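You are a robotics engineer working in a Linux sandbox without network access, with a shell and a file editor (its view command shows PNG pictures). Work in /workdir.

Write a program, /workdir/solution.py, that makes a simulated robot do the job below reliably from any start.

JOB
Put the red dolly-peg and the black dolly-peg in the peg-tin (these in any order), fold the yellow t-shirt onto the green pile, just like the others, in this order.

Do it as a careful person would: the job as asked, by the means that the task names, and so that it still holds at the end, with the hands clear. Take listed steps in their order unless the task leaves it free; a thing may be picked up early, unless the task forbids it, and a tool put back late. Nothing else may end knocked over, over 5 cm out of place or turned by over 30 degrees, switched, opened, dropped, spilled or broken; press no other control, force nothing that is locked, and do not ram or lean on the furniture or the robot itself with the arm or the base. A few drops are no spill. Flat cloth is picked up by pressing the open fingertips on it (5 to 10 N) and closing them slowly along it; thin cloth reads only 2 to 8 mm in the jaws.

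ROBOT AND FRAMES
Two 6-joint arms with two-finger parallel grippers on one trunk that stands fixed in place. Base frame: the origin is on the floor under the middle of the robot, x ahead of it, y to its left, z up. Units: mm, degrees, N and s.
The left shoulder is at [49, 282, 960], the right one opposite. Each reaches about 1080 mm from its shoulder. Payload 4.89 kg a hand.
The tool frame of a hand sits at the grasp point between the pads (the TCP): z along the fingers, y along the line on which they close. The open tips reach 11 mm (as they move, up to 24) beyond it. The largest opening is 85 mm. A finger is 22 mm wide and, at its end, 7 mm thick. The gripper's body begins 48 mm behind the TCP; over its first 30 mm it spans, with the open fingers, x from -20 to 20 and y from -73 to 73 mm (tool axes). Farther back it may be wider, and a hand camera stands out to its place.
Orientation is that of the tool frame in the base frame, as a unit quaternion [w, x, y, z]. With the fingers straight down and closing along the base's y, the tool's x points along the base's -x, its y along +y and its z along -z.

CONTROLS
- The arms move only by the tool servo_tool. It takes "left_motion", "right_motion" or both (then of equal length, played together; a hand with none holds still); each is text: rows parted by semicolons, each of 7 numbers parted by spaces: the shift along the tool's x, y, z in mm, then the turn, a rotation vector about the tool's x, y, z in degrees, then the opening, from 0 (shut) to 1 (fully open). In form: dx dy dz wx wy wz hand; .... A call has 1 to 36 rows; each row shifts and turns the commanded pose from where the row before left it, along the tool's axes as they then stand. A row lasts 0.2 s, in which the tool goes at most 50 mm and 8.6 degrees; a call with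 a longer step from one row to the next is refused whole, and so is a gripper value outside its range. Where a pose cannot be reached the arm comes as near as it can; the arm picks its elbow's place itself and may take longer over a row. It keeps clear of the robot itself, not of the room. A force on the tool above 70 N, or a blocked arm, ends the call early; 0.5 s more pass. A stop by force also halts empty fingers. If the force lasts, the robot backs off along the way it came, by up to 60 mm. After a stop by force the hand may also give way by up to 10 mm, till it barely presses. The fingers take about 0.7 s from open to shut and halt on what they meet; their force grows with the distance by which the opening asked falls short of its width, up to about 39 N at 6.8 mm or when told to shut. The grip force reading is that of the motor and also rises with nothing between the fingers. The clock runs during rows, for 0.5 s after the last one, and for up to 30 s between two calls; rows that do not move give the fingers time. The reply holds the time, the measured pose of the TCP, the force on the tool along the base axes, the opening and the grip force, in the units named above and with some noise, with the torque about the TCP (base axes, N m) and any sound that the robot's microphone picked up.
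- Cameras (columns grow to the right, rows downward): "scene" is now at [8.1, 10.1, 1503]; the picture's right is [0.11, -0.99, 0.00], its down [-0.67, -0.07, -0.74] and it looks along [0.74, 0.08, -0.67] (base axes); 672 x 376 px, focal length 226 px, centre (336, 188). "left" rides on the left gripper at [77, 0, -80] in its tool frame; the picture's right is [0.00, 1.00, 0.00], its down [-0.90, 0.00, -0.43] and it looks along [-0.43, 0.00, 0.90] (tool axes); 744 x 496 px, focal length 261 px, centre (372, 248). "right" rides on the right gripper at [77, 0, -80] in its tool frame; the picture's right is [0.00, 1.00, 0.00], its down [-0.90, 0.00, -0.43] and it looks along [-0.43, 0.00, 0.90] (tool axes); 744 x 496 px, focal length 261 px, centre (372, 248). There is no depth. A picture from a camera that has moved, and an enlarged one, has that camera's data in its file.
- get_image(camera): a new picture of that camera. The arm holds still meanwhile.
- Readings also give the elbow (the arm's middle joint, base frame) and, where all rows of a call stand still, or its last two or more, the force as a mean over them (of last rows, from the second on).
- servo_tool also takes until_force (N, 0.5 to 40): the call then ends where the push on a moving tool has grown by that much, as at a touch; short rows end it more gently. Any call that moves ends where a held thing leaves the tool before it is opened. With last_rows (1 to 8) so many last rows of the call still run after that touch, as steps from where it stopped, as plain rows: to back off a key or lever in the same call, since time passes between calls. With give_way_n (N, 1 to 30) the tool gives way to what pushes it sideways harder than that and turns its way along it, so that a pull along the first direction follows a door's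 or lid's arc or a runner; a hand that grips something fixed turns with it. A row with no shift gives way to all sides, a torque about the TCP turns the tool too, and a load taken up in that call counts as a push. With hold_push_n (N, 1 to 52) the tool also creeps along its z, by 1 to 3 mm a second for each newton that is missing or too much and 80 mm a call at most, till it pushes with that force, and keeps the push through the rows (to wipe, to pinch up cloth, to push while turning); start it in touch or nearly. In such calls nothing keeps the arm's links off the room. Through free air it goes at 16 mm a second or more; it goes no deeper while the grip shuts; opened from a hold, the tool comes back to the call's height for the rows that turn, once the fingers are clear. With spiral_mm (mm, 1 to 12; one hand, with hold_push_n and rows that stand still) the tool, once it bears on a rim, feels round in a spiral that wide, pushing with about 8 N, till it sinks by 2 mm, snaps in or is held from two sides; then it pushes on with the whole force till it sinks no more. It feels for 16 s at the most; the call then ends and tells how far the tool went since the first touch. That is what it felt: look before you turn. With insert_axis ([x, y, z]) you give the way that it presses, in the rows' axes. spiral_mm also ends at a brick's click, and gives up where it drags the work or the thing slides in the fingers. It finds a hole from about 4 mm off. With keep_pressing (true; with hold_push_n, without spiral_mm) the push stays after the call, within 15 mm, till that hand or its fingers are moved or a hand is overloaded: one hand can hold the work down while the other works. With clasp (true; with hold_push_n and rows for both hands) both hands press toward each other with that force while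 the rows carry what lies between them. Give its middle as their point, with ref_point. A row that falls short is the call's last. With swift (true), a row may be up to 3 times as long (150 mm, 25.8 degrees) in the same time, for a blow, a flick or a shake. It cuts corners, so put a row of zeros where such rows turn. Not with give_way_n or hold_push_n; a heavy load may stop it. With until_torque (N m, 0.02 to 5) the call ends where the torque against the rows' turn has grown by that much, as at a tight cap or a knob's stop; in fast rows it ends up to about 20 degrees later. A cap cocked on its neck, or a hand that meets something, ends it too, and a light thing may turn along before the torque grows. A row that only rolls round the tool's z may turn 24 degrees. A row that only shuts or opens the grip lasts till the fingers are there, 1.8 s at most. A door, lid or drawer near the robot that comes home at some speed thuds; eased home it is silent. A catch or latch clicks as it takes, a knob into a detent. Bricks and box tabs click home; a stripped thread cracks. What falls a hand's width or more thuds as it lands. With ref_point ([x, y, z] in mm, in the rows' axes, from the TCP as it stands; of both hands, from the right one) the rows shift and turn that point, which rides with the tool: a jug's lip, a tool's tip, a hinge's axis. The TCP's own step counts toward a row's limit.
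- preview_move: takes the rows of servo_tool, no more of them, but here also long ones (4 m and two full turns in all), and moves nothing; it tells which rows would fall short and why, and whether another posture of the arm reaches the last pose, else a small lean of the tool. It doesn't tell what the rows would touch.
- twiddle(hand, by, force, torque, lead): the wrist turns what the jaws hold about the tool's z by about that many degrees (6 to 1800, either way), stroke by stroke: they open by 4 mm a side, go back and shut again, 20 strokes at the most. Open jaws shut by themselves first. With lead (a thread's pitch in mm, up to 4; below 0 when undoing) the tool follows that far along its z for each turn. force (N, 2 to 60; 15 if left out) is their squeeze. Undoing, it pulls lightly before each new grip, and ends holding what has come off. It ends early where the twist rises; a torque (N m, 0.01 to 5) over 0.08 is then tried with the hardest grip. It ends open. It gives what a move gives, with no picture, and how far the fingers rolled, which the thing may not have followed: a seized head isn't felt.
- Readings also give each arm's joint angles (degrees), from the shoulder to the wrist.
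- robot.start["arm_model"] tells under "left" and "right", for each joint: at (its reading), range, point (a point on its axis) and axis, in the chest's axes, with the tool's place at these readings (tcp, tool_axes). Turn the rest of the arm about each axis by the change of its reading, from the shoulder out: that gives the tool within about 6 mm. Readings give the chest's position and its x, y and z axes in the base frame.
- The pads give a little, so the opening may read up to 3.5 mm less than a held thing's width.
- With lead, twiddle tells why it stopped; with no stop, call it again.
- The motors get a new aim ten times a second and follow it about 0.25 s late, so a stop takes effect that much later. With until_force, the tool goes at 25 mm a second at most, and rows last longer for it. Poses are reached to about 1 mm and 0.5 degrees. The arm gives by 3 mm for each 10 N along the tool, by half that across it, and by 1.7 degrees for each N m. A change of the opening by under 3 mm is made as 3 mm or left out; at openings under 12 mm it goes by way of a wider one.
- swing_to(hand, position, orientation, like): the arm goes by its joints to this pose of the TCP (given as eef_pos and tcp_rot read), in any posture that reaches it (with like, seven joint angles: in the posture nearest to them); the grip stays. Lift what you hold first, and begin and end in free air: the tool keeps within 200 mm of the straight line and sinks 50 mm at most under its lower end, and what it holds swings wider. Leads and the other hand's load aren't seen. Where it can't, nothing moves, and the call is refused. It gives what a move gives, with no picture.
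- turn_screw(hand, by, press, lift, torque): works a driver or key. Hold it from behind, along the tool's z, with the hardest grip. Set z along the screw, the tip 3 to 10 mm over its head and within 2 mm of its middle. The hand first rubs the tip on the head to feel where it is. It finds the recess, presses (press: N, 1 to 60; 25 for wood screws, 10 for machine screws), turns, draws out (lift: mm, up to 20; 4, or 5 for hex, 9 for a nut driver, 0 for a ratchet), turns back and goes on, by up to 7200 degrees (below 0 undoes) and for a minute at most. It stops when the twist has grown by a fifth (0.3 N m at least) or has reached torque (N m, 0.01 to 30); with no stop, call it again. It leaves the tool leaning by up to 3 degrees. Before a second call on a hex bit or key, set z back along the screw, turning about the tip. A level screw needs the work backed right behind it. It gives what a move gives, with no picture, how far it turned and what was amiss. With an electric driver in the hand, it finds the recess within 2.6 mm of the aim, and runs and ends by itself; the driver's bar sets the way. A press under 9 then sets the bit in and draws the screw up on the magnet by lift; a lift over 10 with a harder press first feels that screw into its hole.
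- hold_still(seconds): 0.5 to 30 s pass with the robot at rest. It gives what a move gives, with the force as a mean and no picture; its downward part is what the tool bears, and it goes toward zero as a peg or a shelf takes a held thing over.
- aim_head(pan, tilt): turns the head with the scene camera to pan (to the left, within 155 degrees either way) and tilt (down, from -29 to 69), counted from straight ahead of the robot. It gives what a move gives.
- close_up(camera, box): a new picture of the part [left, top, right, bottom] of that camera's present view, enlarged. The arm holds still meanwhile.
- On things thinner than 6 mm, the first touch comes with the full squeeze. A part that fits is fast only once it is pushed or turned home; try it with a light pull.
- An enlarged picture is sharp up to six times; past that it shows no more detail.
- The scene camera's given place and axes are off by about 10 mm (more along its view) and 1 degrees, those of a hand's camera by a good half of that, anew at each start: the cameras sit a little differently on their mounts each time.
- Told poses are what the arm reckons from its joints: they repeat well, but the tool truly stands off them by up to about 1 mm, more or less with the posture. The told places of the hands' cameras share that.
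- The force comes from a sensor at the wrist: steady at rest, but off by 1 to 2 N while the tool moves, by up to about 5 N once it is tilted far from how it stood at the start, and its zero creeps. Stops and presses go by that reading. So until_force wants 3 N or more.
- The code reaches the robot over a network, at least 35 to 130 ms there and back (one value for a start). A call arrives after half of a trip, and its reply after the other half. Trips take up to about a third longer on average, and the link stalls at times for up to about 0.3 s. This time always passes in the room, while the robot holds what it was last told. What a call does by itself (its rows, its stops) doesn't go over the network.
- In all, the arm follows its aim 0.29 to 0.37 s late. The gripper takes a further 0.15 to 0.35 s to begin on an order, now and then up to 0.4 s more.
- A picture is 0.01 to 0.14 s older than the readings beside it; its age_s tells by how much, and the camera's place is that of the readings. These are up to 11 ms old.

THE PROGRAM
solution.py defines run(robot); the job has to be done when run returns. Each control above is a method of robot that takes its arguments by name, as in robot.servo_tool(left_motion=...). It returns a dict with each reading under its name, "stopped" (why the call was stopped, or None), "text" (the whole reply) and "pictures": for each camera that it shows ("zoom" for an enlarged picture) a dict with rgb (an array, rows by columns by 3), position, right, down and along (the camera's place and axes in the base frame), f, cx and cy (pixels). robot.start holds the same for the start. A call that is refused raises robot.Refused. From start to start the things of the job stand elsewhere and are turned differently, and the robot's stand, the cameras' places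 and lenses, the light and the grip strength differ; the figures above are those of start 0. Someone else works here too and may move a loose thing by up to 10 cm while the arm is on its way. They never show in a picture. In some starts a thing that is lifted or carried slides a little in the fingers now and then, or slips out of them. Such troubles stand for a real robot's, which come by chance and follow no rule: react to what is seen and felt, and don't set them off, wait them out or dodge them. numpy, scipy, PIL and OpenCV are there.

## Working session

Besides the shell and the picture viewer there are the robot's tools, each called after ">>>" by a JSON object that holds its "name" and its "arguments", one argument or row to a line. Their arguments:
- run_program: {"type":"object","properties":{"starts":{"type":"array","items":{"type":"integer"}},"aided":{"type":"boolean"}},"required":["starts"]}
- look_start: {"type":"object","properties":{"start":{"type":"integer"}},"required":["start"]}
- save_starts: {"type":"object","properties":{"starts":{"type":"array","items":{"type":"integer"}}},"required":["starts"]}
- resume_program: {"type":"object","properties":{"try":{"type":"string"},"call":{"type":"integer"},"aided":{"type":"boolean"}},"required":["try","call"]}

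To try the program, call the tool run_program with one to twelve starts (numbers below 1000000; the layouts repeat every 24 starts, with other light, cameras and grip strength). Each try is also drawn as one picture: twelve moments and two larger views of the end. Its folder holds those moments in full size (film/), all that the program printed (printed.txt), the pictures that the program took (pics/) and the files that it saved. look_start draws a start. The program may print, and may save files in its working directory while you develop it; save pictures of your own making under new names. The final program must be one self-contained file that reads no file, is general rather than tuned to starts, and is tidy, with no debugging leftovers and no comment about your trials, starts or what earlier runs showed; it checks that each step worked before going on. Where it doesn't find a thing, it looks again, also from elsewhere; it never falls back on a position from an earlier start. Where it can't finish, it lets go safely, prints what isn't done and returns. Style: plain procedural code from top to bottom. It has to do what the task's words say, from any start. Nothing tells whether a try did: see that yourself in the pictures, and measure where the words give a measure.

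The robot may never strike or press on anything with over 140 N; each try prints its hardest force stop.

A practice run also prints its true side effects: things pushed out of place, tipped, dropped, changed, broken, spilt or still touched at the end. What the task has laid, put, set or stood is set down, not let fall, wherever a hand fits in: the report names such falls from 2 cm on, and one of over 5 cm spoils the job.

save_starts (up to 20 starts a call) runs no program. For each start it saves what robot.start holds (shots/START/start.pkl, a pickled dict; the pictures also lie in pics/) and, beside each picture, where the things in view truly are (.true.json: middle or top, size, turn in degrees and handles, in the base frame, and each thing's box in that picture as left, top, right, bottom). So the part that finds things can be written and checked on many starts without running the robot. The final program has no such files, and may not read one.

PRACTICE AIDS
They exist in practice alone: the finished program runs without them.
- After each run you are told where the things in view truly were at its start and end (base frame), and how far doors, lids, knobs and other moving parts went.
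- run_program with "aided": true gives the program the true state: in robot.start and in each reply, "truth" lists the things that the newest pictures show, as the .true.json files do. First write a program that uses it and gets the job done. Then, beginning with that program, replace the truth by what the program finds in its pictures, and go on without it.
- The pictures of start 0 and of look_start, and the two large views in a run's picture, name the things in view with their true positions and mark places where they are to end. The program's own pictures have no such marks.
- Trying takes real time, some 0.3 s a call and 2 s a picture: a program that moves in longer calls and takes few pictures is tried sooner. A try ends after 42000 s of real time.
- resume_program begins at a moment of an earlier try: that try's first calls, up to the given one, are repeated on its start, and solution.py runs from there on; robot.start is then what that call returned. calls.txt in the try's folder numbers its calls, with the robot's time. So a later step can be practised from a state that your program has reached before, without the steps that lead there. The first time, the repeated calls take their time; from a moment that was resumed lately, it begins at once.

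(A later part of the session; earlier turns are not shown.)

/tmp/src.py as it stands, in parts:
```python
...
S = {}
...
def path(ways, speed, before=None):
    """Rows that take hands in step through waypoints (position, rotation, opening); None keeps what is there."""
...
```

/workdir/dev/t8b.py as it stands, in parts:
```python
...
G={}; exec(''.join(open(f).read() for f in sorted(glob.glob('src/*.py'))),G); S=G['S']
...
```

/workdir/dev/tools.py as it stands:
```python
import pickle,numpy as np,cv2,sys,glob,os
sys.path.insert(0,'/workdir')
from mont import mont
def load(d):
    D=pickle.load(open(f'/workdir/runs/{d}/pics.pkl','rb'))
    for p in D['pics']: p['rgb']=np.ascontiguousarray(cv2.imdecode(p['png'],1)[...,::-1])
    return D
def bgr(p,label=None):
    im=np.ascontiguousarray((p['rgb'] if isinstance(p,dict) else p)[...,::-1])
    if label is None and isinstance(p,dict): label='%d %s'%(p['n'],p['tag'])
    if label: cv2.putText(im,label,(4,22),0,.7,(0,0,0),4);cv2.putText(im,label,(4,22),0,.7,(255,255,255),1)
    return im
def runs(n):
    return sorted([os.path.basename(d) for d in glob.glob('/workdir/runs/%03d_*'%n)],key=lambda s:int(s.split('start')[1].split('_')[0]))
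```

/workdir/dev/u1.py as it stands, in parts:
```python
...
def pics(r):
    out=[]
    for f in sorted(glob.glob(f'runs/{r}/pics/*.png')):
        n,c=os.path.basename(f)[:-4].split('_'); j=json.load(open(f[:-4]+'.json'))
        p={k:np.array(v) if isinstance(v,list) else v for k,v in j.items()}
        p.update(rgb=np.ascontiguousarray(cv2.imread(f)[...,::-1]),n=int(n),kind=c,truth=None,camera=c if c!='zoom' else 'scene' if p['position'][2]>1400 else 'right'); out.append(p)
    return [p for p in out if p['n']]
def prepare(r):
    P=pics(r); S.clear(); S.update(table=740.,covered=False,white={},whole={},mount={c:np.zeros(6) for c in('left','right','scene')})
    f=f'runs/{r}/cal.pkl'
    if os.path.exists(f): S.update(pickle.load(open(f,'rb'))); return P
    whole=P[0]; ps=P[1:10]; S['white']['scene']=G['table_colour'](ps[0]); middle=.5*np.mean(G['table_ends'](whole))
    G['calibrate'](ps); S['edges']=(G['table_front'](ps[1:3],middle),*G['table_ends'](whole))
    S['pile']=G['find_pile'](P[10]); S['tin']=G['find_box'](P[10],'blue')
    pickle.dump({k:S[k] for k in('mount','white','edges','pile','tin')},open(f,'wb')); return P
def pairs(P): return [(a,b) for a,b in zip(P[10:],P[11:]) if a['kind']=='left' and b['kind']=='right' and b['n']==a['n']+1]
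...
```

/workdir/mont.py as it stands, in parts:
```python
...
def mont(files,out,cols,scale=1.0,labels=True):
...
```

```bash
cd /workdir && cat > dev/u11.py <<'E'
import sys; sys.path.insert(0,'dev')
from t8b import *
from scipy.spatial.transform import Rotation
for r in runs(int(sys.argv[1])):
    D=pickle.load(open(f'runs/{r}/pics.pkl','rb')); ps=[p for p in D['pics'] if p['tag']=='touch']
    for p in ps[1::2]:
        g=sorted([t for t in p['truth'] if 'folded' in t['name']],key=lambda t:t['centre'][2])
        if len(g)<2: continue
        out=''
        for h in('left','right'):
            w,x,y,z=p['reply'][h+'_tcp_rot']; R=Rotation.from_quat([x,y,z,w]).as_matrix(); tip=np.array(p['reply'][h+'_eef_pos'])+G['tip_reach'](0.)*R[:,2]
            c=max([tip+s*11*R[:,0] for s in(-1,1)],key=lambda c:c[2])
            out+=' | %s tilt %2.0f z %4.1f'%(h[0],np.degrees(np.arccos(-R[2,2])),c[2]-740)
            for t in g: out+=' (%4.0f %4.0f)'%tuple(G['to_shirt']([*t['centre'][:2],t['yaw']+90,0.],c[:2]))
            out+=' F%s'%p['reply'][h+'_force']
        print(r[9:].ljust(2),'tw %3.0f'%G['wrap'](g[1]['yaw']-g[0]['yaw']),g[0]['foot_top_z'],out)
E
python3 dev/u11.py 19 | sed 's/\.0//g'
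```

```text
0  tw   2 [738, 762]  | l tilt 20 z 11.9 (  87  -90) (  93  -90) F[0.3, -0.7, 0.4] | r tilt 10 z  9.5 ( -93   73) ( -92   65) F[0.3, 0.1, 0.8]
0  tw   2 [738, 762]  | l tilt 20 z 11.1 (  74  104) (  71  103) F[-4.7, 1.7, -0.6] | r tilt 20 z 17.7 ( -69 -101) ( -65 -107) F[4.1, -5.4, 6.6]
0  tw   2 [738, 762]  | l tilt 20 z 12.2 ( -90   75) ( -94   69) F[-0.6, -0.2, 1.4] | r tilt 20 z 14 (  90  -83) (  91  -82) F[2, -0.1, 0.2]
0  tw   2 [738, 763]  | l tilt 24 z 13.6 ( -85  -75) ( -86  -78) F[1, 0.2, 0.5] | r tilt 20 z 12.5 ( 101   77) (  94   81) F[-1.4, -1.9, -0.3]
2  tw   2 [738, 762]  | l tilt 30 z 12.5 (  87  -81) (  92  -73) F[-3.6, 0.5, -0.6] | r tilt 30 z 17.5 ( -89   63) ( -90   65) F[3.3, -4.9, 7]
2  tw   2 [738, 762]  | l tilt 30 z 12.3 (  63  108) (  59  107) F[-8.7, 2.4, 1.6] | r tilt 28 z 18.7 ( -57 -103) ( -53 -108) F[7.8, -8.5, 11.3]
2  tw   2 [738, 762]  | l tilt 30 z 13.3 ( -89   65) ( -95   61) F[-2, 0.6, 0.1] | r tilt 30 z 14.3 (  91  -71) (  90  -69) F[1, -2.4, 2.1]
2  tw   1 [738, 762]  | l tilt 30 z 12.6 ( -88  -71) ( -84  -70) F[-1.3, -0.1, 0] | r tilt 30 z 18.9 (  90   67) (  92   71) F[4.4, -4.2, 10.8]
3  tw   2 [738, 762]  | l tilt 20 z  9 (  87  -79) (  94  -79) F[-1.8, 2.3, -1.2] | r tilt 20 z  9.8 ( -93   58) ( -91   53) F[1.8, -0.5, -0.8]
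3  tw   2 [738, 762]  | l tilt 19 z 10.6 (  56  111) (  55  110) F[-13.3, 9.8, 5.2] | r tilt 19 z 18.4 ( -57 -105) ( -51 -109) F[11.1, -12.6, 14.4]
3  tw   2 [738, 762]  | l tilt 20 z  9 ( -88   58) ( -90   54) F[-2.7, 2.3, -1.4] | r tilt 20 z  8.8 (  92  -72) (  94  -70) F[1.9, -1.8, -0.8]
3  tw   2 [738, 762]  | l tilt 20 z  7.8 ( -93  -72) ( -84  -72) F[-0.7, 4.5, -1.2] | r tilt 20 z  8.9 (  91   62) (  95   69) F[-0.9, -3.9, -0.1]
3  tw   2 [738, 763]  | l tilt 22 z  8.7 ( -85  -68) ( -85  -69) F[1.5, 4, 0.1] | r tilt 20 z  9 ( 100   63) (  95   68) F[-3.3, -3.5, -0.2]
4  tw   1 [738, 762]  | l tilt 20 z 11.2 (  88  -78) (  93  -79) F[-1.5, 0.2, -0.5] | r tilt 20 z 13.9 ( -93   66) ( -91   61) F[1.6, -2.5, 5.8]
4  tw   2 [738, 762]  | l tilt 20 z 11.5 (  56  112) (  53  109) F[-11.5, 2.7, 2.1] | r tilt 19 z 18.2 ( -59 -102) ( -54 -109) F[11.3, -8.3, 12.5]
4  tw   1 [738, 762]  | l tilt 20 z 11.4 ( -89   63) ( -93   59) F[-1.3, 0.4, -0.2] | r tilt 20 z 11.9 (  92  -69) (  90  -70) F[1.9, -0.8, 1.7]
4  tw   1 [738, 762]  | l tilt 20 z 10.6 ( -93  -69) ( -87  -68) F[0.6, 3.9, -0.7] | r tilt 20 z 11 (  91   63) (  94   67) F[0.4, -3.7, 1.5]
4  tw   1 [738, 764]  | l tilt 25 z 12.7 ( -84  -67) ( -88  -68) F[1.2, 2.8, -1.7] | r tilt 20 z 11.1 ( 100   65) (  94   67) F[-0.6, -3.2, 0.5]
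10 tw   2 [738, 762]  | l tilt 20 z  9.9 (  87  -73) (  91  -71) F[-1.3, 0.5, -0.4] | r tilt 10 z  7 ( -94   58) ( -94   54) F[0.6, 0.8, -1.3]
10 tw   1 [725, 801]  | l tilt 20 z  9 (  37  111) (  39  113) F[-1, 0.4, -0.6] | r tilt 20 z 10.7 ( -51 -104) ( -45 -104) F[1.1, 1.2, -1]
10 tw   2 [738, 762]  | l tilt 20 z  8.4 ( -90   55) ( -91   57) F[-0.5, -0.6, -0.8] | r tilt 20 z 10.3 (  94  -77) (  97  -68) F[-1.1, 0.2, -1.2]
10 tw   2 [738, 762]  | l tilt 20 z  8.3 ( -94  -75) ( -84  -69) F[-0.2, 2, -0.7] | r tilt 20 z  9.9 (  91   55) (  95   68) F[-0.8, -1.2, -1.4]
10 tw   2 [738, 762]  | l tilt 20 z  8 ( -84  -73) ( -85  -67) F[1.3, 0.6, -0.7] | r tilt 20 z  9.5 ( 100   58) (  95   69) F[-1.7, -1.1, -1]
11 tw   1 [738, 762]  | l tilt 10 z  6.4 (  88  -77) (  91  -80) F[-1, 1, 0.7] | r tilt 10 z  6.1 ( -93   63) ( -93   57) F[-0.1, -0.5, 1.3]
11 tw  10 [730, 797]  | l tilt 10 z  6.2 (  84   92) (  50  109) F[-0.8, 0.8, 0.1] | r tilt 10 z  6 ( -43 -105) ( -40 -107) F[0.3, -0.6, 1.5]
11 tw  13 [738, 762]  | l tilt 10 z  5.8 ( -32  127) ( -72  129) F[-0.9, 0, 0.8] | r tilt 10 z  5.7 (  87  -76) (  89  -42) F[-1.1, -0.6, 1.1]
11 tw   4 [738, 762]  | l tilt 19 z  9.8 ( -85  -78) ( -88  -74) F[-1.5, -0.3, -0.1] | r tilt 10 z  5.2 ( 103   70) (  90   87) F[-0.7, 0, 0.4]
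12 tw   1 [738, 762]  | l tilt 30 z 14.1 (  89  -76) (  92  -79) F[-0.1, -0.9, 1.2] | r tilt 30 z 16.8 ( -90   69) ( -90   63) F[1.1, -2.9, 4.3]
12 tw   1 [738, 762]  | l tilt 30 z 13.9 (  57  111) (  59  107) F[-8.5, 0.9, 1.5] | r tilt 24 z 18.3 ( -56 -104) ( -51 -110) F[9.9, -6, 7.9]
12 tw   2 [738, 762]  | l tilt 30 z 14.2 ( -88   66) ( -93   62) F[0.8, -1.3, 0.1] | r tilt 30 z 13.9 (  92  -70) (  91  -68) F[-1.1, 1.3, -2.3]
12 tw  -1 [738, 762]  | l tilt 30 z 14.7 ( -87  -72) ( -85  -69) F[1.3, 1.3, 2.7] | r tilt 30 z 19.5 (  88   69) (  92   69) F[2, -3.2, 8.2]
14 tw   2 [738, 762]  | l tilt 10 z  6.1 (  88  -77) (  91  -80) F[-1.7, 0.9, -1.1] | r tilt 10 z  6.2 ( -92   63) ( -94   54) F[2.4, -1.5, -0.4]
14 tw   1 [739, 766]  | l tilt 31 z 12.1 (  95   61) (  93   61) F[2.7, 2.6, -0.8] | r tilt 10 z  6.4 ( -88  -68) ( -87  -71) F[-0.9, -2, -0.8]
14 tw   0 [735, 773]  | l tilt 10 z  5.6 (  87  -71) (  89  -76) F[-1.2, 1.2, -0.2] | r tilt 10 z  5.8 ( -93   65) ( -91   59) F[1.9, -1.3, -0.4]
14 tw   6 [730, 799]  | l tilt 10 z  6.1 (  76   96) (  53  106) F[-0.9, 1.5, -0.8] | r tilt 10 z  6.4 ( -38 -105) ( -39 -105) F[1.2, -1.7, -0.3]
16 tw   3 [730, 798]  | l tilt 20 z  9.7 (  84  -68) (  79  -60) F[-1, 0.8, 0.6] | r tilt 10 z  6.1 ( -86   46) ( -97   45) F[1, -0.7, -0.9]
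16 tw   9 [730, 808]  | l tilt 20 z 10 (  66   98) (  47  103) F[-0.7, 1.3, 1.4] | r tilt 10 z  6.6 ( -39  -96) ( -26 -106) F[0.8, -0.5, -0.3]
16 tw  10 [738, 762]  | l tilt 20 z 23.4 ( -79   59) ( -95   51) F[2.7, 15.5, 26] | r tilt 20 z 11.2 (  88  -62) (  91  -39) F[5, -5.2, -1.9]
16 tw   5 [738, 762]  | l tilt 20 z  9.4 ( -86  -62) ( -85  -62) F[-0.1, 0.9, 0.2] | r tilt 20 z 10.2 (  98   48) (  89   64) F[1.2, -0.8, -2.3]
19 tw   2 [738, 762]  | l tilt 20 z 10 (  86  -69) (  89  -70) F[-1.3, -0.1, -0.1] | r tilt 10 z  6.1 ( -94   40) ( -94   33) F[1.4, -0.6, -0.1]
19 tw   2 [738, 762]  | l tilt 19 z 10.7 (  47  112) (  44  111) F[-24.2, 10.5, 7.5] | r tilt 18 z 12.7 ( -46 -109) ( -41 -113) F[24.9, -8.6, 1.2]
19 tw   1 [731, 803]  | l tilt 21 z  9.2 ( -79   43) ( -89   42) F[-0.6, 0.3, -0.4] | r tilt 21 z  7.7 (  85  -52) (  76  -50) F[0.8, -0.6, 0.7]
19 tw   3 [738, 762]  | l tilt 20 z 10.3 ( -94  -63) ( -88  -64) F[1.8, 5.5, -0.1] | r tilt 20 z  9.3 (  89   44) (  90   52) F[-1.3, -6.4, 0.2]
19 tw   3 [738, 762]  | l tilt 20 z 11.1 ( -84  -65) ( -88  -67) F[1.9, 3, -0.1] | r tilt 20 z  9.3 ( 100   48) (  89   54) F[-1.8, -3.2, 0.9]
21 tw   2 [738, 762]  | l tilt 20 z 11.1 (  87  -80) (  95  -74) F[-4.1, -1.6, -0.7] | r tilt 10 z  9 ( -95   55) ( -91   54) F[4.1, -0.4, 0.4]
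21 tw   2 [738, 762]  | l tilt 20 z 12.8 (  54  112) (  51  109) F[-8.7, 1, 0.8] | r tilt 19 z 20.2 ( -56 -102) ( -52 -109) F[6.1, -9.3, 14.6]
21 tw   1 [738, 762]  | l tilt 20 z 17 ( -87   71) ( -92   68) F[-1.4, 1.9, 6.1] | r tilt 20 z 11.6 (  93  -66) (  90  -65) F[2, -1.4, -0.1]
21 tw   1 [739, 763]  | l tilt 22 z 13.4 ( -85  -69) ( -87  -69) F[1.3, 0.1, -1] | r tilt 20 z 11 ( 100   63) (  95   66) F[-1.6, -1.8, -0.3]
23 tw   1 [738, 762]  | l tilt 20 z 12.8 (  88  -88) (  92  -84) F[-0.5, 0.2, 0.1] | r tilt 20 z 11.5 ( -94   66) ( -93   67) F[0.3, -0.2, 0.4]
23 tw   1 [738, 762]  | l tilt 20 z 11.6 (  70  105) (  67  104) F[-6.7, 1.2, -0.1] | r tilt 10 z 13.3 ( -69 -105) ( -68 -108) F[5.3, -7.1, 10.4]
23 tw   2 [738, 762]  | l tilt 20 z 13 ( -89   71) ( -97   69) F[-0.9, 0.6, -0.5] | r tilt 20 z 11.5 (  92  -83) (  90  -79) F[0.4, -0.3, -0.3]
23 tw   2 [738, 762]  | l tilt 20 z 11.9 ( -95  -83) ( -88  -80) F[-0.2, 0.9, -0.2] | r tilt 20 z 10.4 (  92   69) (  93   79) F[0, -1.4, -0.4]
23 tw   3 [738, 762]  | l tilt 20 z 11 ( -86  -84) ( -87  -85) F[1, 2, -0.5] | r tilt 20 z  9.6 ( 100   74) (  91   83) F[-1.8, -2.4, -1]
```

```bash
cd /workdir && cat > dev/u12.py <<'E'
import sys; sys.path.insert(0,'dev')
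from u1 import *
# scores of the peg and of the best other bar in the close looks
def one(r):
    P=prepare(r); end=pairs(P)[0][0]['n']; last={}; out=[]; bb=G['best_bar']
    for p in P[10:]:
        if p['n']>=end: break
        if p['camera']=='scene':
            for c in('red','black'):
                f=G['find_peg'](p,c); last[c]=f
        elif p['kind']!='zoom':
            for c,f in last.items():
                if f is None: continue
                u=(G['project'](p,f[0])-(p['cx'],p['cy']))/p['f']
                if abs(u[0])>.12 or abs(u[1])>.45 or p['position'][2]>990: continue
                lk=G['peg_likeness'](p,c); n=f[0][:2]; pile=S['pile']
                def mask(cells,z):
                    a,d=np.moveaxis(G['project'](p,np.insert(cells,2,z,-1))-(p['cx'],p['cy']),-1,0)/p['f']; return (d<.1)|(np.abs(a)<.2)
                free=lambda cells,m:(cells[...,0]>S['edges'][0]+8)&~G['in_box'](S['tin'],cells,15.)&~G['in_box'](pile,cells,m)
                dist=lambda cells:np.linalg.norm(cells-n,axis=-1)
                t=bb(p,lk,n-190,n+190,748.,lambda c:dist(c)<40)
                o=[bb(p,lk,n-190,n+190,748.,a)[0] for a in(lambda c:(dist(c)>65)&free(c,8.),lambda c:(dist(c)>65)&free(c,16.)&mask(c,748.))]
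                o+=[bb(p,lk,pile[:2]-190,pile[:2]+190,788.,lambda c:G['in_box'](pile,c,-5.)&mask(c,788.))[0]]
                out.append('%s #%d %-5s peg %.2f off %2.0f  at %5.2f %5.2f | other %.2f masked %.2f on pile %.2f'%(r,p['n'],c,t[0],np.linalg.norm(t[1][:2]-n),*u,*o))
    return out
with mp.get_context('fork').Pool(2) as p:
    L=sum(p.map(one,runs(18)+runs(20),1),[])
for c in('black','red '): print('\n'.join(l for l in L if c in l))
E
time python3 dev/u12.py
```

```text
018_start121 #52 black peg 0.87 off  4  at  0.01 -0.17 | other 0.68 masked 0.37 on pile 0.06
018_start123 #53 black peg 0.83 off  3  at  0.01  0.06 | other 0.55 masked 0.27 on pile 0.00
018_start123 #66 black peg 0.54 off  2  at  0.01 -0.12 | other 0.58 masked 0.19 on pile 0.00
018_start123 #72 black peg 0.72 off  3  at -0.00  0.08 | other 0.64 masked 0.21 on pile 0.00
018_start124 #53 black peg 0.84 off  4  at -0.01  0.06 | other 0.71 masked 0.26 on pile 0.13
018_start125 #53 black peg 0.83 off  1  at -0.01  0.10 | other 0.52 masked 0.22 on pile 0.00
018_start128 #52 black peg 0.88 off  1  at  0.02 -0.16 | other 0.78 masked 0.27 on pile 0.02
018_start130 #53 black peg 0.59 off  1  at  0.02 -0.13 | other 0.48 masked 0.17 on pile 0.00
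018_start131 #53 black peg 0.73 off  2  at  0.00 -0.23 | other 0.56 masked 0.21 on pile 0.00
018_start134 #53 black peg 0.89 off  1  at  0.01  0.13 | other 0.50 masked 0.26 on pile 0.00
018_start135 #52 black peg 0.80 off  4  at -0.04  0.01 | other 0.70 masked 0.26 on pile 0.00
018_start137 #52 black peg 0.66 off  2  at  0.01  0.08 | other 0.38 masked 0.36 on pile 0.00
018_start138 #52 black peg 0.90 off  2  at -0.01 -0.10 | other 0.75 masked 0.29 on pile 0.00
018_start142 #53 black peg 0.84 off  7  at  0.02 -0.25 | other 0.67 masked 0.33 on pile 0.00
020_start144 #53 black peg 0.79 off  4  at -0.01 -0.01 | other 0.61 masked 0.26 on pile 0.00
020_start146 #42 black peg 0.69 off  2  at  0.01  0.11 | other 0.67 masked 0.67 on pile 0.08
020_start148 #53 black peg 0.85 off  4  at -0.00 -0.22 | other 0.71 masked 0.28 on pile 0.10
020_start148 #65 black peg 0.80 off  5  at  0.01 -0.21 | other 0.71 masked 0.28 on pile 0.16
020_start150 #53 black peg 0.78 off  2  at  0.01  0.14 | other 0.67 masked 0.67 on pile 0.07
020_start151 #43 black peg 0.53 off  3  at -0.01  0.04 | other 0.54 masked 0.28 on pile 0.00
020_start151 #78 black peg 0.62 off  3  at -0.01  0.07 | other 0.58 masked 0.32 on pile 0.00
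020_start153 #40 black peg 0.77 off 18  at  0.01 -0.18 | other 0.65 masked 0.37 on pile 0.00
020_start153 #42 black peg 0.74 off 21  at  0.03 -0.27 | other 0.53 masked 0.38 on pile 0.00
020_start153 #81 black peg 0.74 off 29  at  0.00 -0.17 | other 0.57 masked 0.37 on pile 0.18
020_start153 #94 black peg 0.78 off 30  at  0.01  0.02 | other 0.57 masked 0.45 on pile 0.49
020_start153 #96 black peg 0.67 off 30  at -0.12 -0.06 | other 0.45 masked 0.39 on pile 0.45
020_start156 #69 black peg 0.76 off  1  at -0.04 -0.16 | other 0.57 masked 0.24 on pile 0.00
020_start157 #52 black peg 0.67 off  3  at  0.03 -0.24 | other 0.43 masked 0.26 on pile 0.08
020_start158 #52 black peg 0.72 off  3  at  0.02  0.10 | other 0.54 masked 0.47 on pile 0.00
020_start160 #53 black peg 0.83 off  1  at -0.01 -0.02 | other 0.63 masked 0.23 on pile 0.00
020_start163 #54 black peg 0.83 off  3  at  0.05 -0.02 | other 0.64 masked 0.33 on pile 0.00
020_start163 #69 black peg 0.44 off  4  at -0.02  0.21 | other 0.63 masked 0.18 on pile 0.00
020_start163 #81 black peg 0.47 off  2  at -0.02  0.10 | other 0.70 masked 0.18 on pile 0.07
020_start163 #95 black peg 0.36 off  5  at -0.02  0.10 | other 0.62 masked 0.15 on pile 0.06
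020_start163 #108 black peg 0.56 off  3  at -0.02  0.08 | other 0.68 masked 0.21 on pile 0.07
020_start163 #120 black peg 0.41 off  4  at -0.02  0.09 | other 0.69 masked 0.17 on pile 0.06
020_start163 #133 black peg 0.51 off  2  at -0.02  0.08 | other 0.77 masked 0.23 on pile 0.06
020_start163 #145 black peg 0.54 off  1  at -0.02  0.13 | other 0.75 masked 0.20 on pile 0.05
020_start163 #158 black peg 0.49 off  3  at -0.02  0.02 | other 0.68 masked 0.20 on pile 0.07
020_start165 #41 black peg 0.79 off  3  at  0.00 -0.13 | other 0.67 masked 0.30 on pile 0.00
018_start121 #29 red   peg 0.85 off  4  at  0.00 -0.17 | other 0.23 masked 0.23 on pile 0.00
018_start123 #29 red   peg 0.82 off  3  at  0.01 -0.14 | other 0.28 masked 0.28 on pile 0.00
018_start124 #30 red   peg 0.87 off  2  at -0.00  0.08 | other 0.25 masked 0.25 on pile 0.00
018_start125 #29 red   peg 0.84 off  1  at  0.01 -0.17 | other 0.26 masked 0.26 on pile 0.00
018_start128 #29 red   peg 0.80 off  5  at  0.01  0.14 | other 0.22 masked 0.22 on pile 0.00
018_start130 #30 red   peg 0.85 off  4  at  0.02  0.12 | other 0.27 masked 0.27 on pile 0.00
018_start131 #29 red   peg 0.84 off  2  at  0.00 -0.13 | other 0.26 masked 0.26 on pile 0.00
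018_start134 #30 red   peg 0.83 off  2  at  0.01 -0.05 | other 0.22 masked 0.22 on pile 0.00
018_start135 #29 red   peg 0.82 off  0  at -0.04 -0.05 | other 0.24 masked 0.24 on pile 0.00
018_start137 #29 red   peg 0.80 off  1  at  0.00  0.09 | other 0.24 masked 0.24 on pile 0.00
018_start138 #29 red   peg 0.84 off  2  at -0.01 -0.06 | other 0.25 masked 0.25 on pile 0.00
018_start142 #30 red   peg 0.82 off  7  at  0.01 -0.17 | other 0.25 masked 0.25 on pile 0.00
020_start144 #30 red   peg 0.80 off  4  at -0.02 -0.03 | other 0.20 masked 0.20 on pile 0.00
020_start146 #30 red   peg 0.78 off  2  at  0.01 -0.13 | other 0.27 masked 0.27 on pile 0.00
020_start146 #65 red   peg 0.92 off  1  at  0.01 -0.16 | other 0.29 masked 0.29 on pile 0.00
020_start148 #30 red   peg 0.86 off  1  at -0.00  0.07 | other 0.24 masked 0.24 on pile 0.00
020_start150 #30 red   peg 0.84 off  0  at  0.01  0.12 | other 0.23 masked 0.23 on pile 0.00
020_start151 #30 red   peg 0.80 off  2  at -0.01  0.06 | other 0.21 masked 0.21 on pile 0.00
020_start151 #47 red   peg 0.92 off  1  at -0.03  0.11 | other 0.26 masked 0.26 on pile 0.00
020_start151 #55 red   peg 0.93 off  1  at -0.00  0.04 | other 0.25 masked 0.25 on pile 0.00
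020_start153 #29 red   peg 0.84 off 13  at  0.02 -0.20 | other 0.35 masked 0.35 on pile 0.00
020_start153 #55 red   peg 0.83 off 15  at  0.01 -0.20 | other 0.36 masked 0.36 on pile 0.00
020_start153 #57 red   peg 0.82 off 15  at -0.06 -0.24 | other 0.36 masked 0.36 on pile 0.00
020_start156 #31 red   peg 0.86 off  1  at  0.00 -0.00 | other 0.25 masked 0.25 on pile 0.00
020_start156 #46 red   peg 0.83 off  1  at -0.03  0.15 | other 0.22 masked 0.22 on pile 0.00
020_start157 #29 red   peg 0.82 off  2  at  0.03 -0.09 | other 0.27 masked 0.27 on pile 0.00
020_start158 #29 red   peg 0.84 off  1  at  0.01 -0.13 | other 0.21 masked 0.21 on pile 0.00
020_start160 #30 red   peg 0.86 off  1  at -0.01 -0.10 | other 0.24 masked 0.24 on pile 0.00
020_start163 #30 red   peg 0.82 off  1  at -0.02  0.02 | other 0.24 masked 0.24 on pile 0.00
020_start165 #30 red   peg 0.82 off  2  at  0.00 -0.15 | other 0.23 masked 0.23 on pile 0.00
020_start165 #63 red   peg 0.92 off  0  at  0.00  0.08 | other 0.25 masked 0.25 on pile 0.00
real	1m40.226s
user	2m57.786s
sys	0m4.669s
```

```bash
cd /workdir && cat > dev/u13.py <<'E'
import sys; sys.path.insert(0,'dev')
from u1 import *
np.set_printoptions(precision=2,suppress=True,linewidth=150)
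ims=[]
for r,ns in(('020_start163',(69,95,120)),('020_start151',(43,)),('018_start123',(66,)),('020_start146',(42,))):
    P={p['n']:p for p in prepare(r)}
    for n in ns:
        p=P[n]; m=G['colours'](p); lk=G['peg_likeness'](p,'black')
        ims+= [p['rgb'][...,::-1].copy(),cv2.cvtColor((lk*255).astype(np.uint8),cv2.COLOR_GRAY2BGR)]
        print(r,n,S['white']['right'],m['light'][[250,280,300]][:,[330,350,365,372,379,395,415]])
mont(ims,'v/a.png',4,.55)
for r in runs(20):
    prepare(r); print(r,*S['mount'].values())
E
python3 dev/u13.py
```

```text
020_start163 69 [131.38 118.69 104.16] [[1.37 1.21 0.48 0.54 0.9  1.31 1.36]
 [1.33 1.13 0.49 0.45 0.83 1.19 1.32]
 [1.27 1.08 0.41 0.39 0.72 1.17 1.31]]
020_start163 95 [131.38 118.69 104.16] [[1.36 1.14 0.45 0.49 0.83 1.24 1.39]
 [1.31 1.07 0.39 0.4  0.84 1.22 1.34]
 [1.26 1.02 0.43 0.39 0.87 1.2  1.24]]
020_start163 120 [131.38 118.69 104.16] [[1.32 1.1  0.46 0.42 0.86 1.2  1.31]
 [1.26 1.03 0.36 0.4  0.83 1.15 1.3 ]
 [1.22 0.96 0.44 0.38 0.83 1.14 1.19]]
020_start151 43 [157.28 154.27 142.37] [[1.19 1.1  0.42 0.33 0.3  0.95 1.01]
 [1.2  1.01 0.43 0.33 0.35 0.84 0.96]
 [1.14 1.02 0.44 0.32 0.42 0.81 0.88]]
018_start123 66 [139.15 133.92 130.  ] [[1.1  1.08 0.64 0.37 0.49 1.17 1.26]
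 [1.19 1.22 1.25 1.26 1.26 1.29 1.29]
 [1.2  1.22 1.26 1.28 1.25 1.3  1.33]]
020_start146 42 [117.79 113.22 104.9 ] [[0.92 0.9  0.3  0.42 0.38 1.19 1.31]
 [0.93 0.83 0.28 0.27 0.38 1.13 1.3 ]
 [0.86 0.78 0.32 0.26 0.39 1.11 1.2 ]]
020_start144 [ 1.96  2.41  0.28 -0.31  0.28 -0.46] [ 0.57  1.75 -6.03  0.23  0.62 -0.52] [ 2.38 -3.86 11.28  0.22 -0.23  0.67]
020_start146 [-2.3  -0.46 -0.32 -0.03 -0.05  0.16] [-1.14 -3.23 -5.22  0.97 -0.26  0.15] [-9.93 -0.84 12.48  0.14  0.38 -0.34]
020_start148 [ 0.03  0.3  10.9   0.09 -0.34 -0.47] [-1.99  6.25  4.49  0.21  0.46 -0.68] [-8.24 -4.23 13.75  0.96  0.6   1.26]
020_start150 [-5.49  3.94  2.83  0.02  0.11 -0.49] [-0.24 -0.22 -1.77  0.4  -0.26  0.09] [-6.41 -8.62  7.63 -0.11  0.62  0.51]
020_start151 [-0.14 -7.96  2.18 -0.07 -0.1  -0.08] [  0.32  -3.57 -12.75  -0.32   0.11  -0.13] [ 5.36 -1.88 11.5  -0.97  0.59 -0.33]
020_start153 [  5.06  -4.   -13.71   0.17  -0.64  -0.02] [-2.4   3.25 -0.24  0.56  0.12 -0.17] [ 2.99 -1.82 28.56  1.21  0.74  1.89]
020_start156 [ 0.41 -4.46 -0.39  0.01 -0.08  0.28] [ 5.75 -3.73 -3.63 -0.52 -0.22  0.15] [ -8.04  -3.04 -10.63  -0.76   0.22   0.79]
020_start157 [ 3.6  -2.92 14.09 -0.04 -0.06  0.07] [-4.73  0.95  3.2  -0.47 -0.57 -0.01] [  3.06 -10.84  -6.62   0.15   0.33  -0.66]
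020_start158 [ 7.94 -3.38  9.66  0.43  0.2   0.46] [-2.84  3.9  -2.    0.39 -0.2   0.87] [  2.08  -1.9  -10.88  -0.74   0.4   -0.64]
020_start160 [-3.    1.77 -1.76  0.2   0.56  0.27] [ 1.1  -2.82 -0.24  0.02  0.14 -0.03] [-2.4  -3.28 -9.89  0.57 -0.05 -0.35]
020_start163 [-8.58 -2.27  1.68 -0.36 -0.09  0.43] [ 2.16 -1.17  9.6  -0.08  0.4   0.09] [-2.18  7.14 13.91  0.49  0.31 -0.19]
020_start165 [ 0.07 -0.44  3.37 -0.2  -0.06 -0.04] [-0.99  2.38 -1.36 -0.39 -0.07  0.02] [-6.12 -2.54  0.52  0.54  0.17 -0.32]
```

View /workdir/v/a.png

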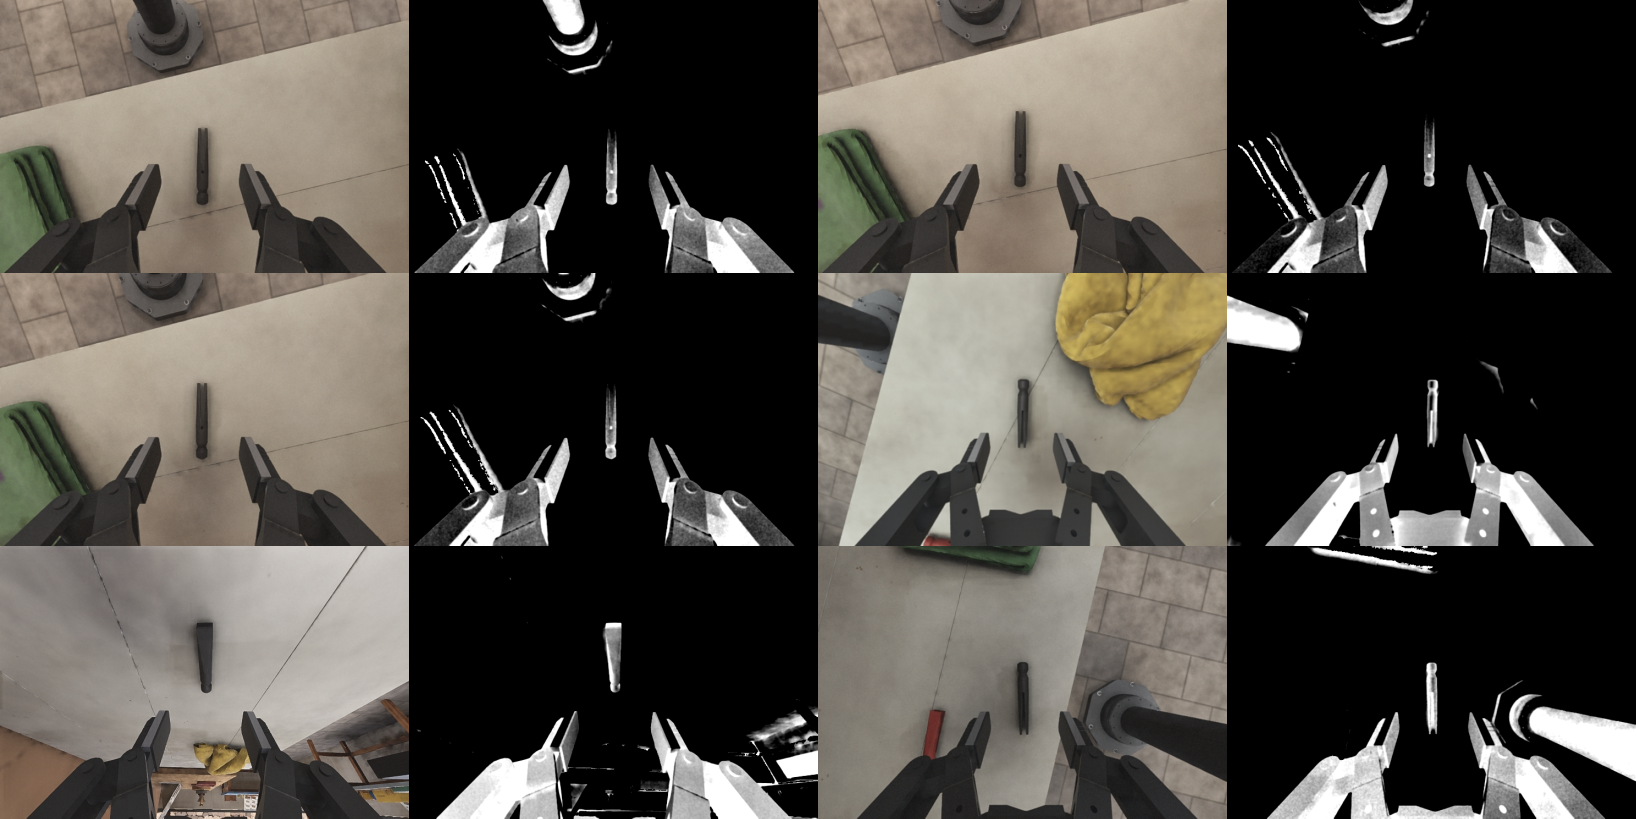

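```bash
cd /workdir && cat > dev/u14.py <<'E'
import sys; sys.path.insert(0,'dev')
from u1 import *
np.set_printoptions(precision=2,suppress=True,linewidth=170)
def one(r):
    P=prepare(r); S['mount']={c:np.zeros(6) for c in S['mount']}; tp=G['texture_pairs']; log=[]
    def spy(a,b,s):
        x=tp(a,b,s); log.append(len(x)); return x
    G['texture_pairs']=spy; q=G['calibrate'](P[1:10]); G['texture_pairs']=tp
    idx=[(a,b) for a in range(9) for b in range(a)]; n=len(idx); m=28
    sc=[[log[o+k] for k,(a,b) in enumerate(idx) if b==0] for o in(0,n+m)]
    return r,round(q,2),sc,sum(log[n+m:2*n+m]),sum(log[2*n+m:])
with mp.get_context('fork').Pool(2) as p:
    for x in p.map(one,runs(20)+runs(18),1): print(*x)
P=prepare('020_start153'); mont([np.ascontiguousarray(p['rgb'][...,::-1]) for p in P[:6]],'v/a.png',3,.7)
E
time python3 dev/u14.py
```

```text
020_start144 0.82 [[60, 97, 41, 64, 43, 63, 42, 63], [69, 118, 51, 73, 51, 83, 59, 86]] 2209 452
020_start146 0.79 [[47, 78, 48, 51, 35, 33, 40, 62], [60, 98, 44, 68, 35, 44, 47, 69]] 1882 466
020_start148 0.85 [[28, 65, 16, 40, 15, 49, 17, 55], [100, 101, 85, 59, 94, 62, 79, 81]] 2671 433
020_start150 0.79 [[100, 115, 89, 58, 77, 87, 90, 72], [124, 128, 102, 67, 97, 86, 101, 84]] 2528 387
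020_start151 0.83 [[52, 69, 52, 41, 37, 40, 43, 46], [80, 137, 76, 76, 58, 79, 61, 99]] 2735 449
020_start153 0.84 [[3, 0, 1, 0, 1, 2, 0, 1], [0, 1, 0, 0, 0, 0, 1, 1]] 1502 404
020_start156 0.88 [[155, 113, 119, 78, 117, 68, 130, 72], [182, 170, 128, 115, 122, 118, 138, 123]] 3555 413
020_start157 0.84 [[62, 88, 61, 58, 49, 48, 53, 77], [106, 101, 113, 72, 93, 90, 94, 84]] 2270 437
020_start158 0.86 [[60, 74, 37, 39, 51, 51, 49, 49], [85, 81, 71, 50, 63, 59, 63, 69]] 2340 653
020_start160 0.76 [[57, 68, 41, 56, 38, 50, 37, 42], [86, 95, 58, 78, 54, 58, 57, 62]] 1883 457
020_start163 0.85 [[97, 88, 73, 78, 86, 83, 77, 65], [129, 94, 88, 89, 97, 91, 83, 72]] 2955 398
020_start165 0.84 [[114, 121, 105, 89, 119, 97, 97, 91], [133, 133, 122, 98, 128, 103, 105, 106]] 2766 441
018_start121 0.83 [[80, 77, 63, 40, 54, 55, 59, 44], [105, 102, 90, 48, 72, 56, 85, 57]] 2416 420
018_start123 0.84 [[107, 71, 69, 48, 81, 89, 94, 59], [127, 105, 95, 102, 94, 98, 94, 91]] 3073 427
018_start124 0.81 [[65, 108, 69, 63, 67, 68, 55, 84], [64, 122, 65, 78, 73, 81, 63, 81]] 2553 383
018_start125 0.86 [[119, 146, 90, 94, 87, 99, 90, 95], [126, 144, 84, 97, 92, 105, 103, 101]] 2721 461
018_start128 0.86 [[114, 132, 104, 99, 101, 112, 94, 90], [141, 152, 115, 111, 113, 113, 105, 105]] 3179 463
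018_start130 0.83 [[59, 86, 26, 33, 30, 58, 37, 56], [59, 83, 39, 44, 41, 59, 49, 54]] 2077 428
018_start131 0.78 [[86, 90, 72, 43, 84, 71, 80, 50], [91, 109, 85, 45, 89, 78, 90, 65]] 1945 451
018_start134 0.82 [[79, 70, 45, 40, 54, 34, 48, 47], [83, 91, 54, 36, 56, 73, 33, 70]] 1819 700
018_start135 0.83 [[87, 24, 47, 21, 51, 28, 57, 19], [124, 92, 99, 82, 84, 92, 103, 70]] 2495 385
018_start137 0.8 [[98, 103, 105, 57, 81, 75, 90, 69], [117, 133, 117, 77, 93, 87, 91, 86]] 2297 414
018_start138 0.86 [[141, 126, 126, 112, 109, 111, 107, 86], [176, 150, 153, 121, 130, 129, 125, 106]] 3394 357
018_start142 0.87 [[79, 71, 10, 72, 70, 58, 69, 72], [112, 118, 83, 94, 87, 93, 88, 102]] 2718 695
real	1m37.624s
user	3m9.036s
sys	0m1.535s
```

View /workdir/v/a.png

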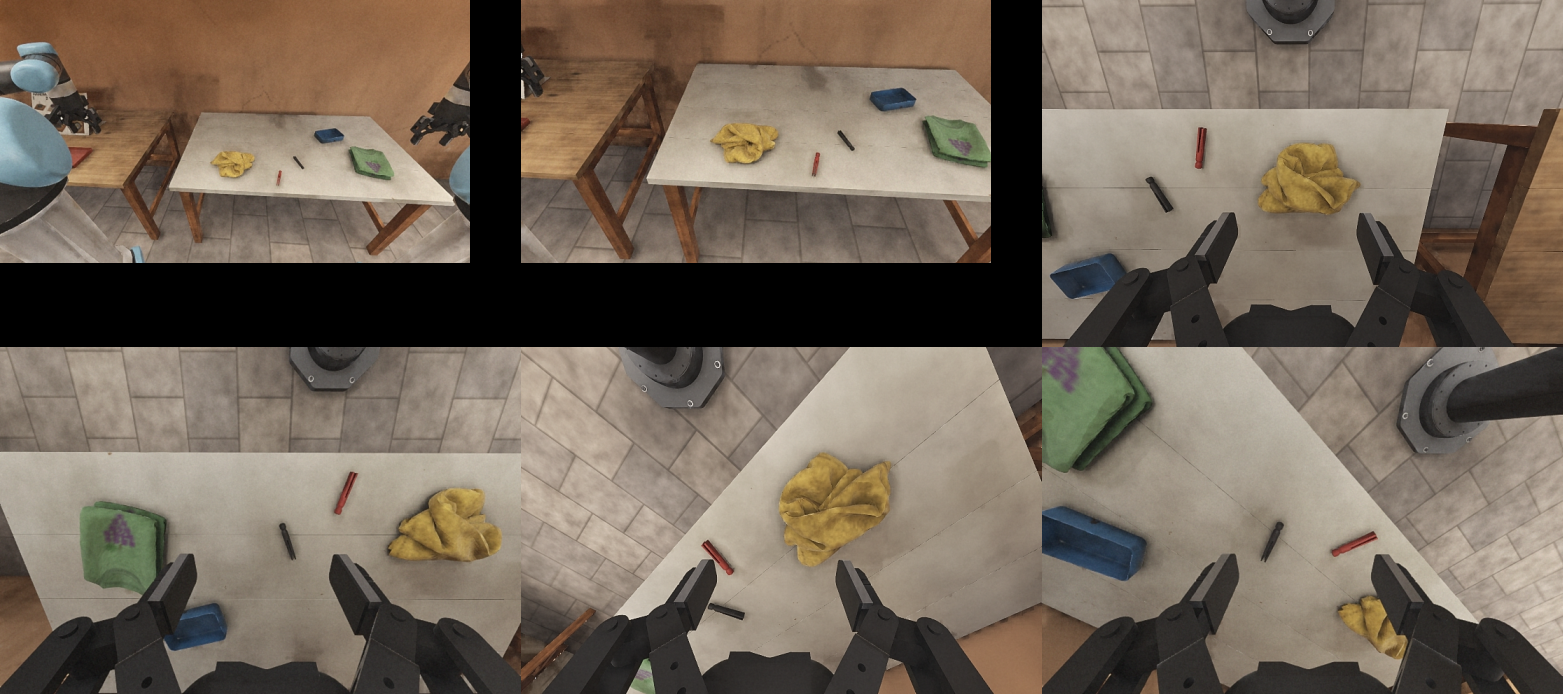

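```bash
cd /workdir && cat > dev/u15.py <<'E'
import sys; sys.path.insert(0,'dev')
from u1 import *
np.set_printoptions(precision=2,suppress=True,linewidth=170)
ims=[]
for r in('020_start153','020_start148'):
    P=prepare(r); S['mount']['scene']=np.zeros(6); cells=G['grid']((560,-800),(1200,900),2.)
    T=[G['texture'](p,cells,740.,'bare') for p in P[1:4]]
    for s in(16,24,32):
        for k in(1,2):
            x=G['texture_pairs'](T[k],T[0],s); print(r,s,k,len(x),np.median(x[:,2:]-x[:,:2],0)*2 if len(x) else '')
    for t in T[::2]: ims.append(cv2.cvtColor(np.clip(128+t[0]*5000,0,255).astype(np.uint8)[::-1,::-1],cv2.COLOR_GRAY2BGR))
mont(ims,'v/a.png',2)
E
python3 dev/u15.py
```

```text
020_start153 16 1 2 [-15.28   0.97]
020_start153 16 2 0 
020_start153 24 1 28 [-40.07   0.78]
020_start153 24 2 17 [-39.11  -1.96]
020_start153 32 1 34 [-42.39  -0.24]
020_start153 32 2 16 [-41.09  -0.68]
020_start148 16 1 25 [-25.48  -5.45]
020_start148 16 2 59 [-14.6   -4.75]
020_start148 24 1 67 [-35.1   -4.67]
020_start148 24 2 85 [-26.7  -4.2]
020_start148 32 1 72 [-39.78  -5.19]
020_start148 32 2 71 [-27.58  -4.09]
```

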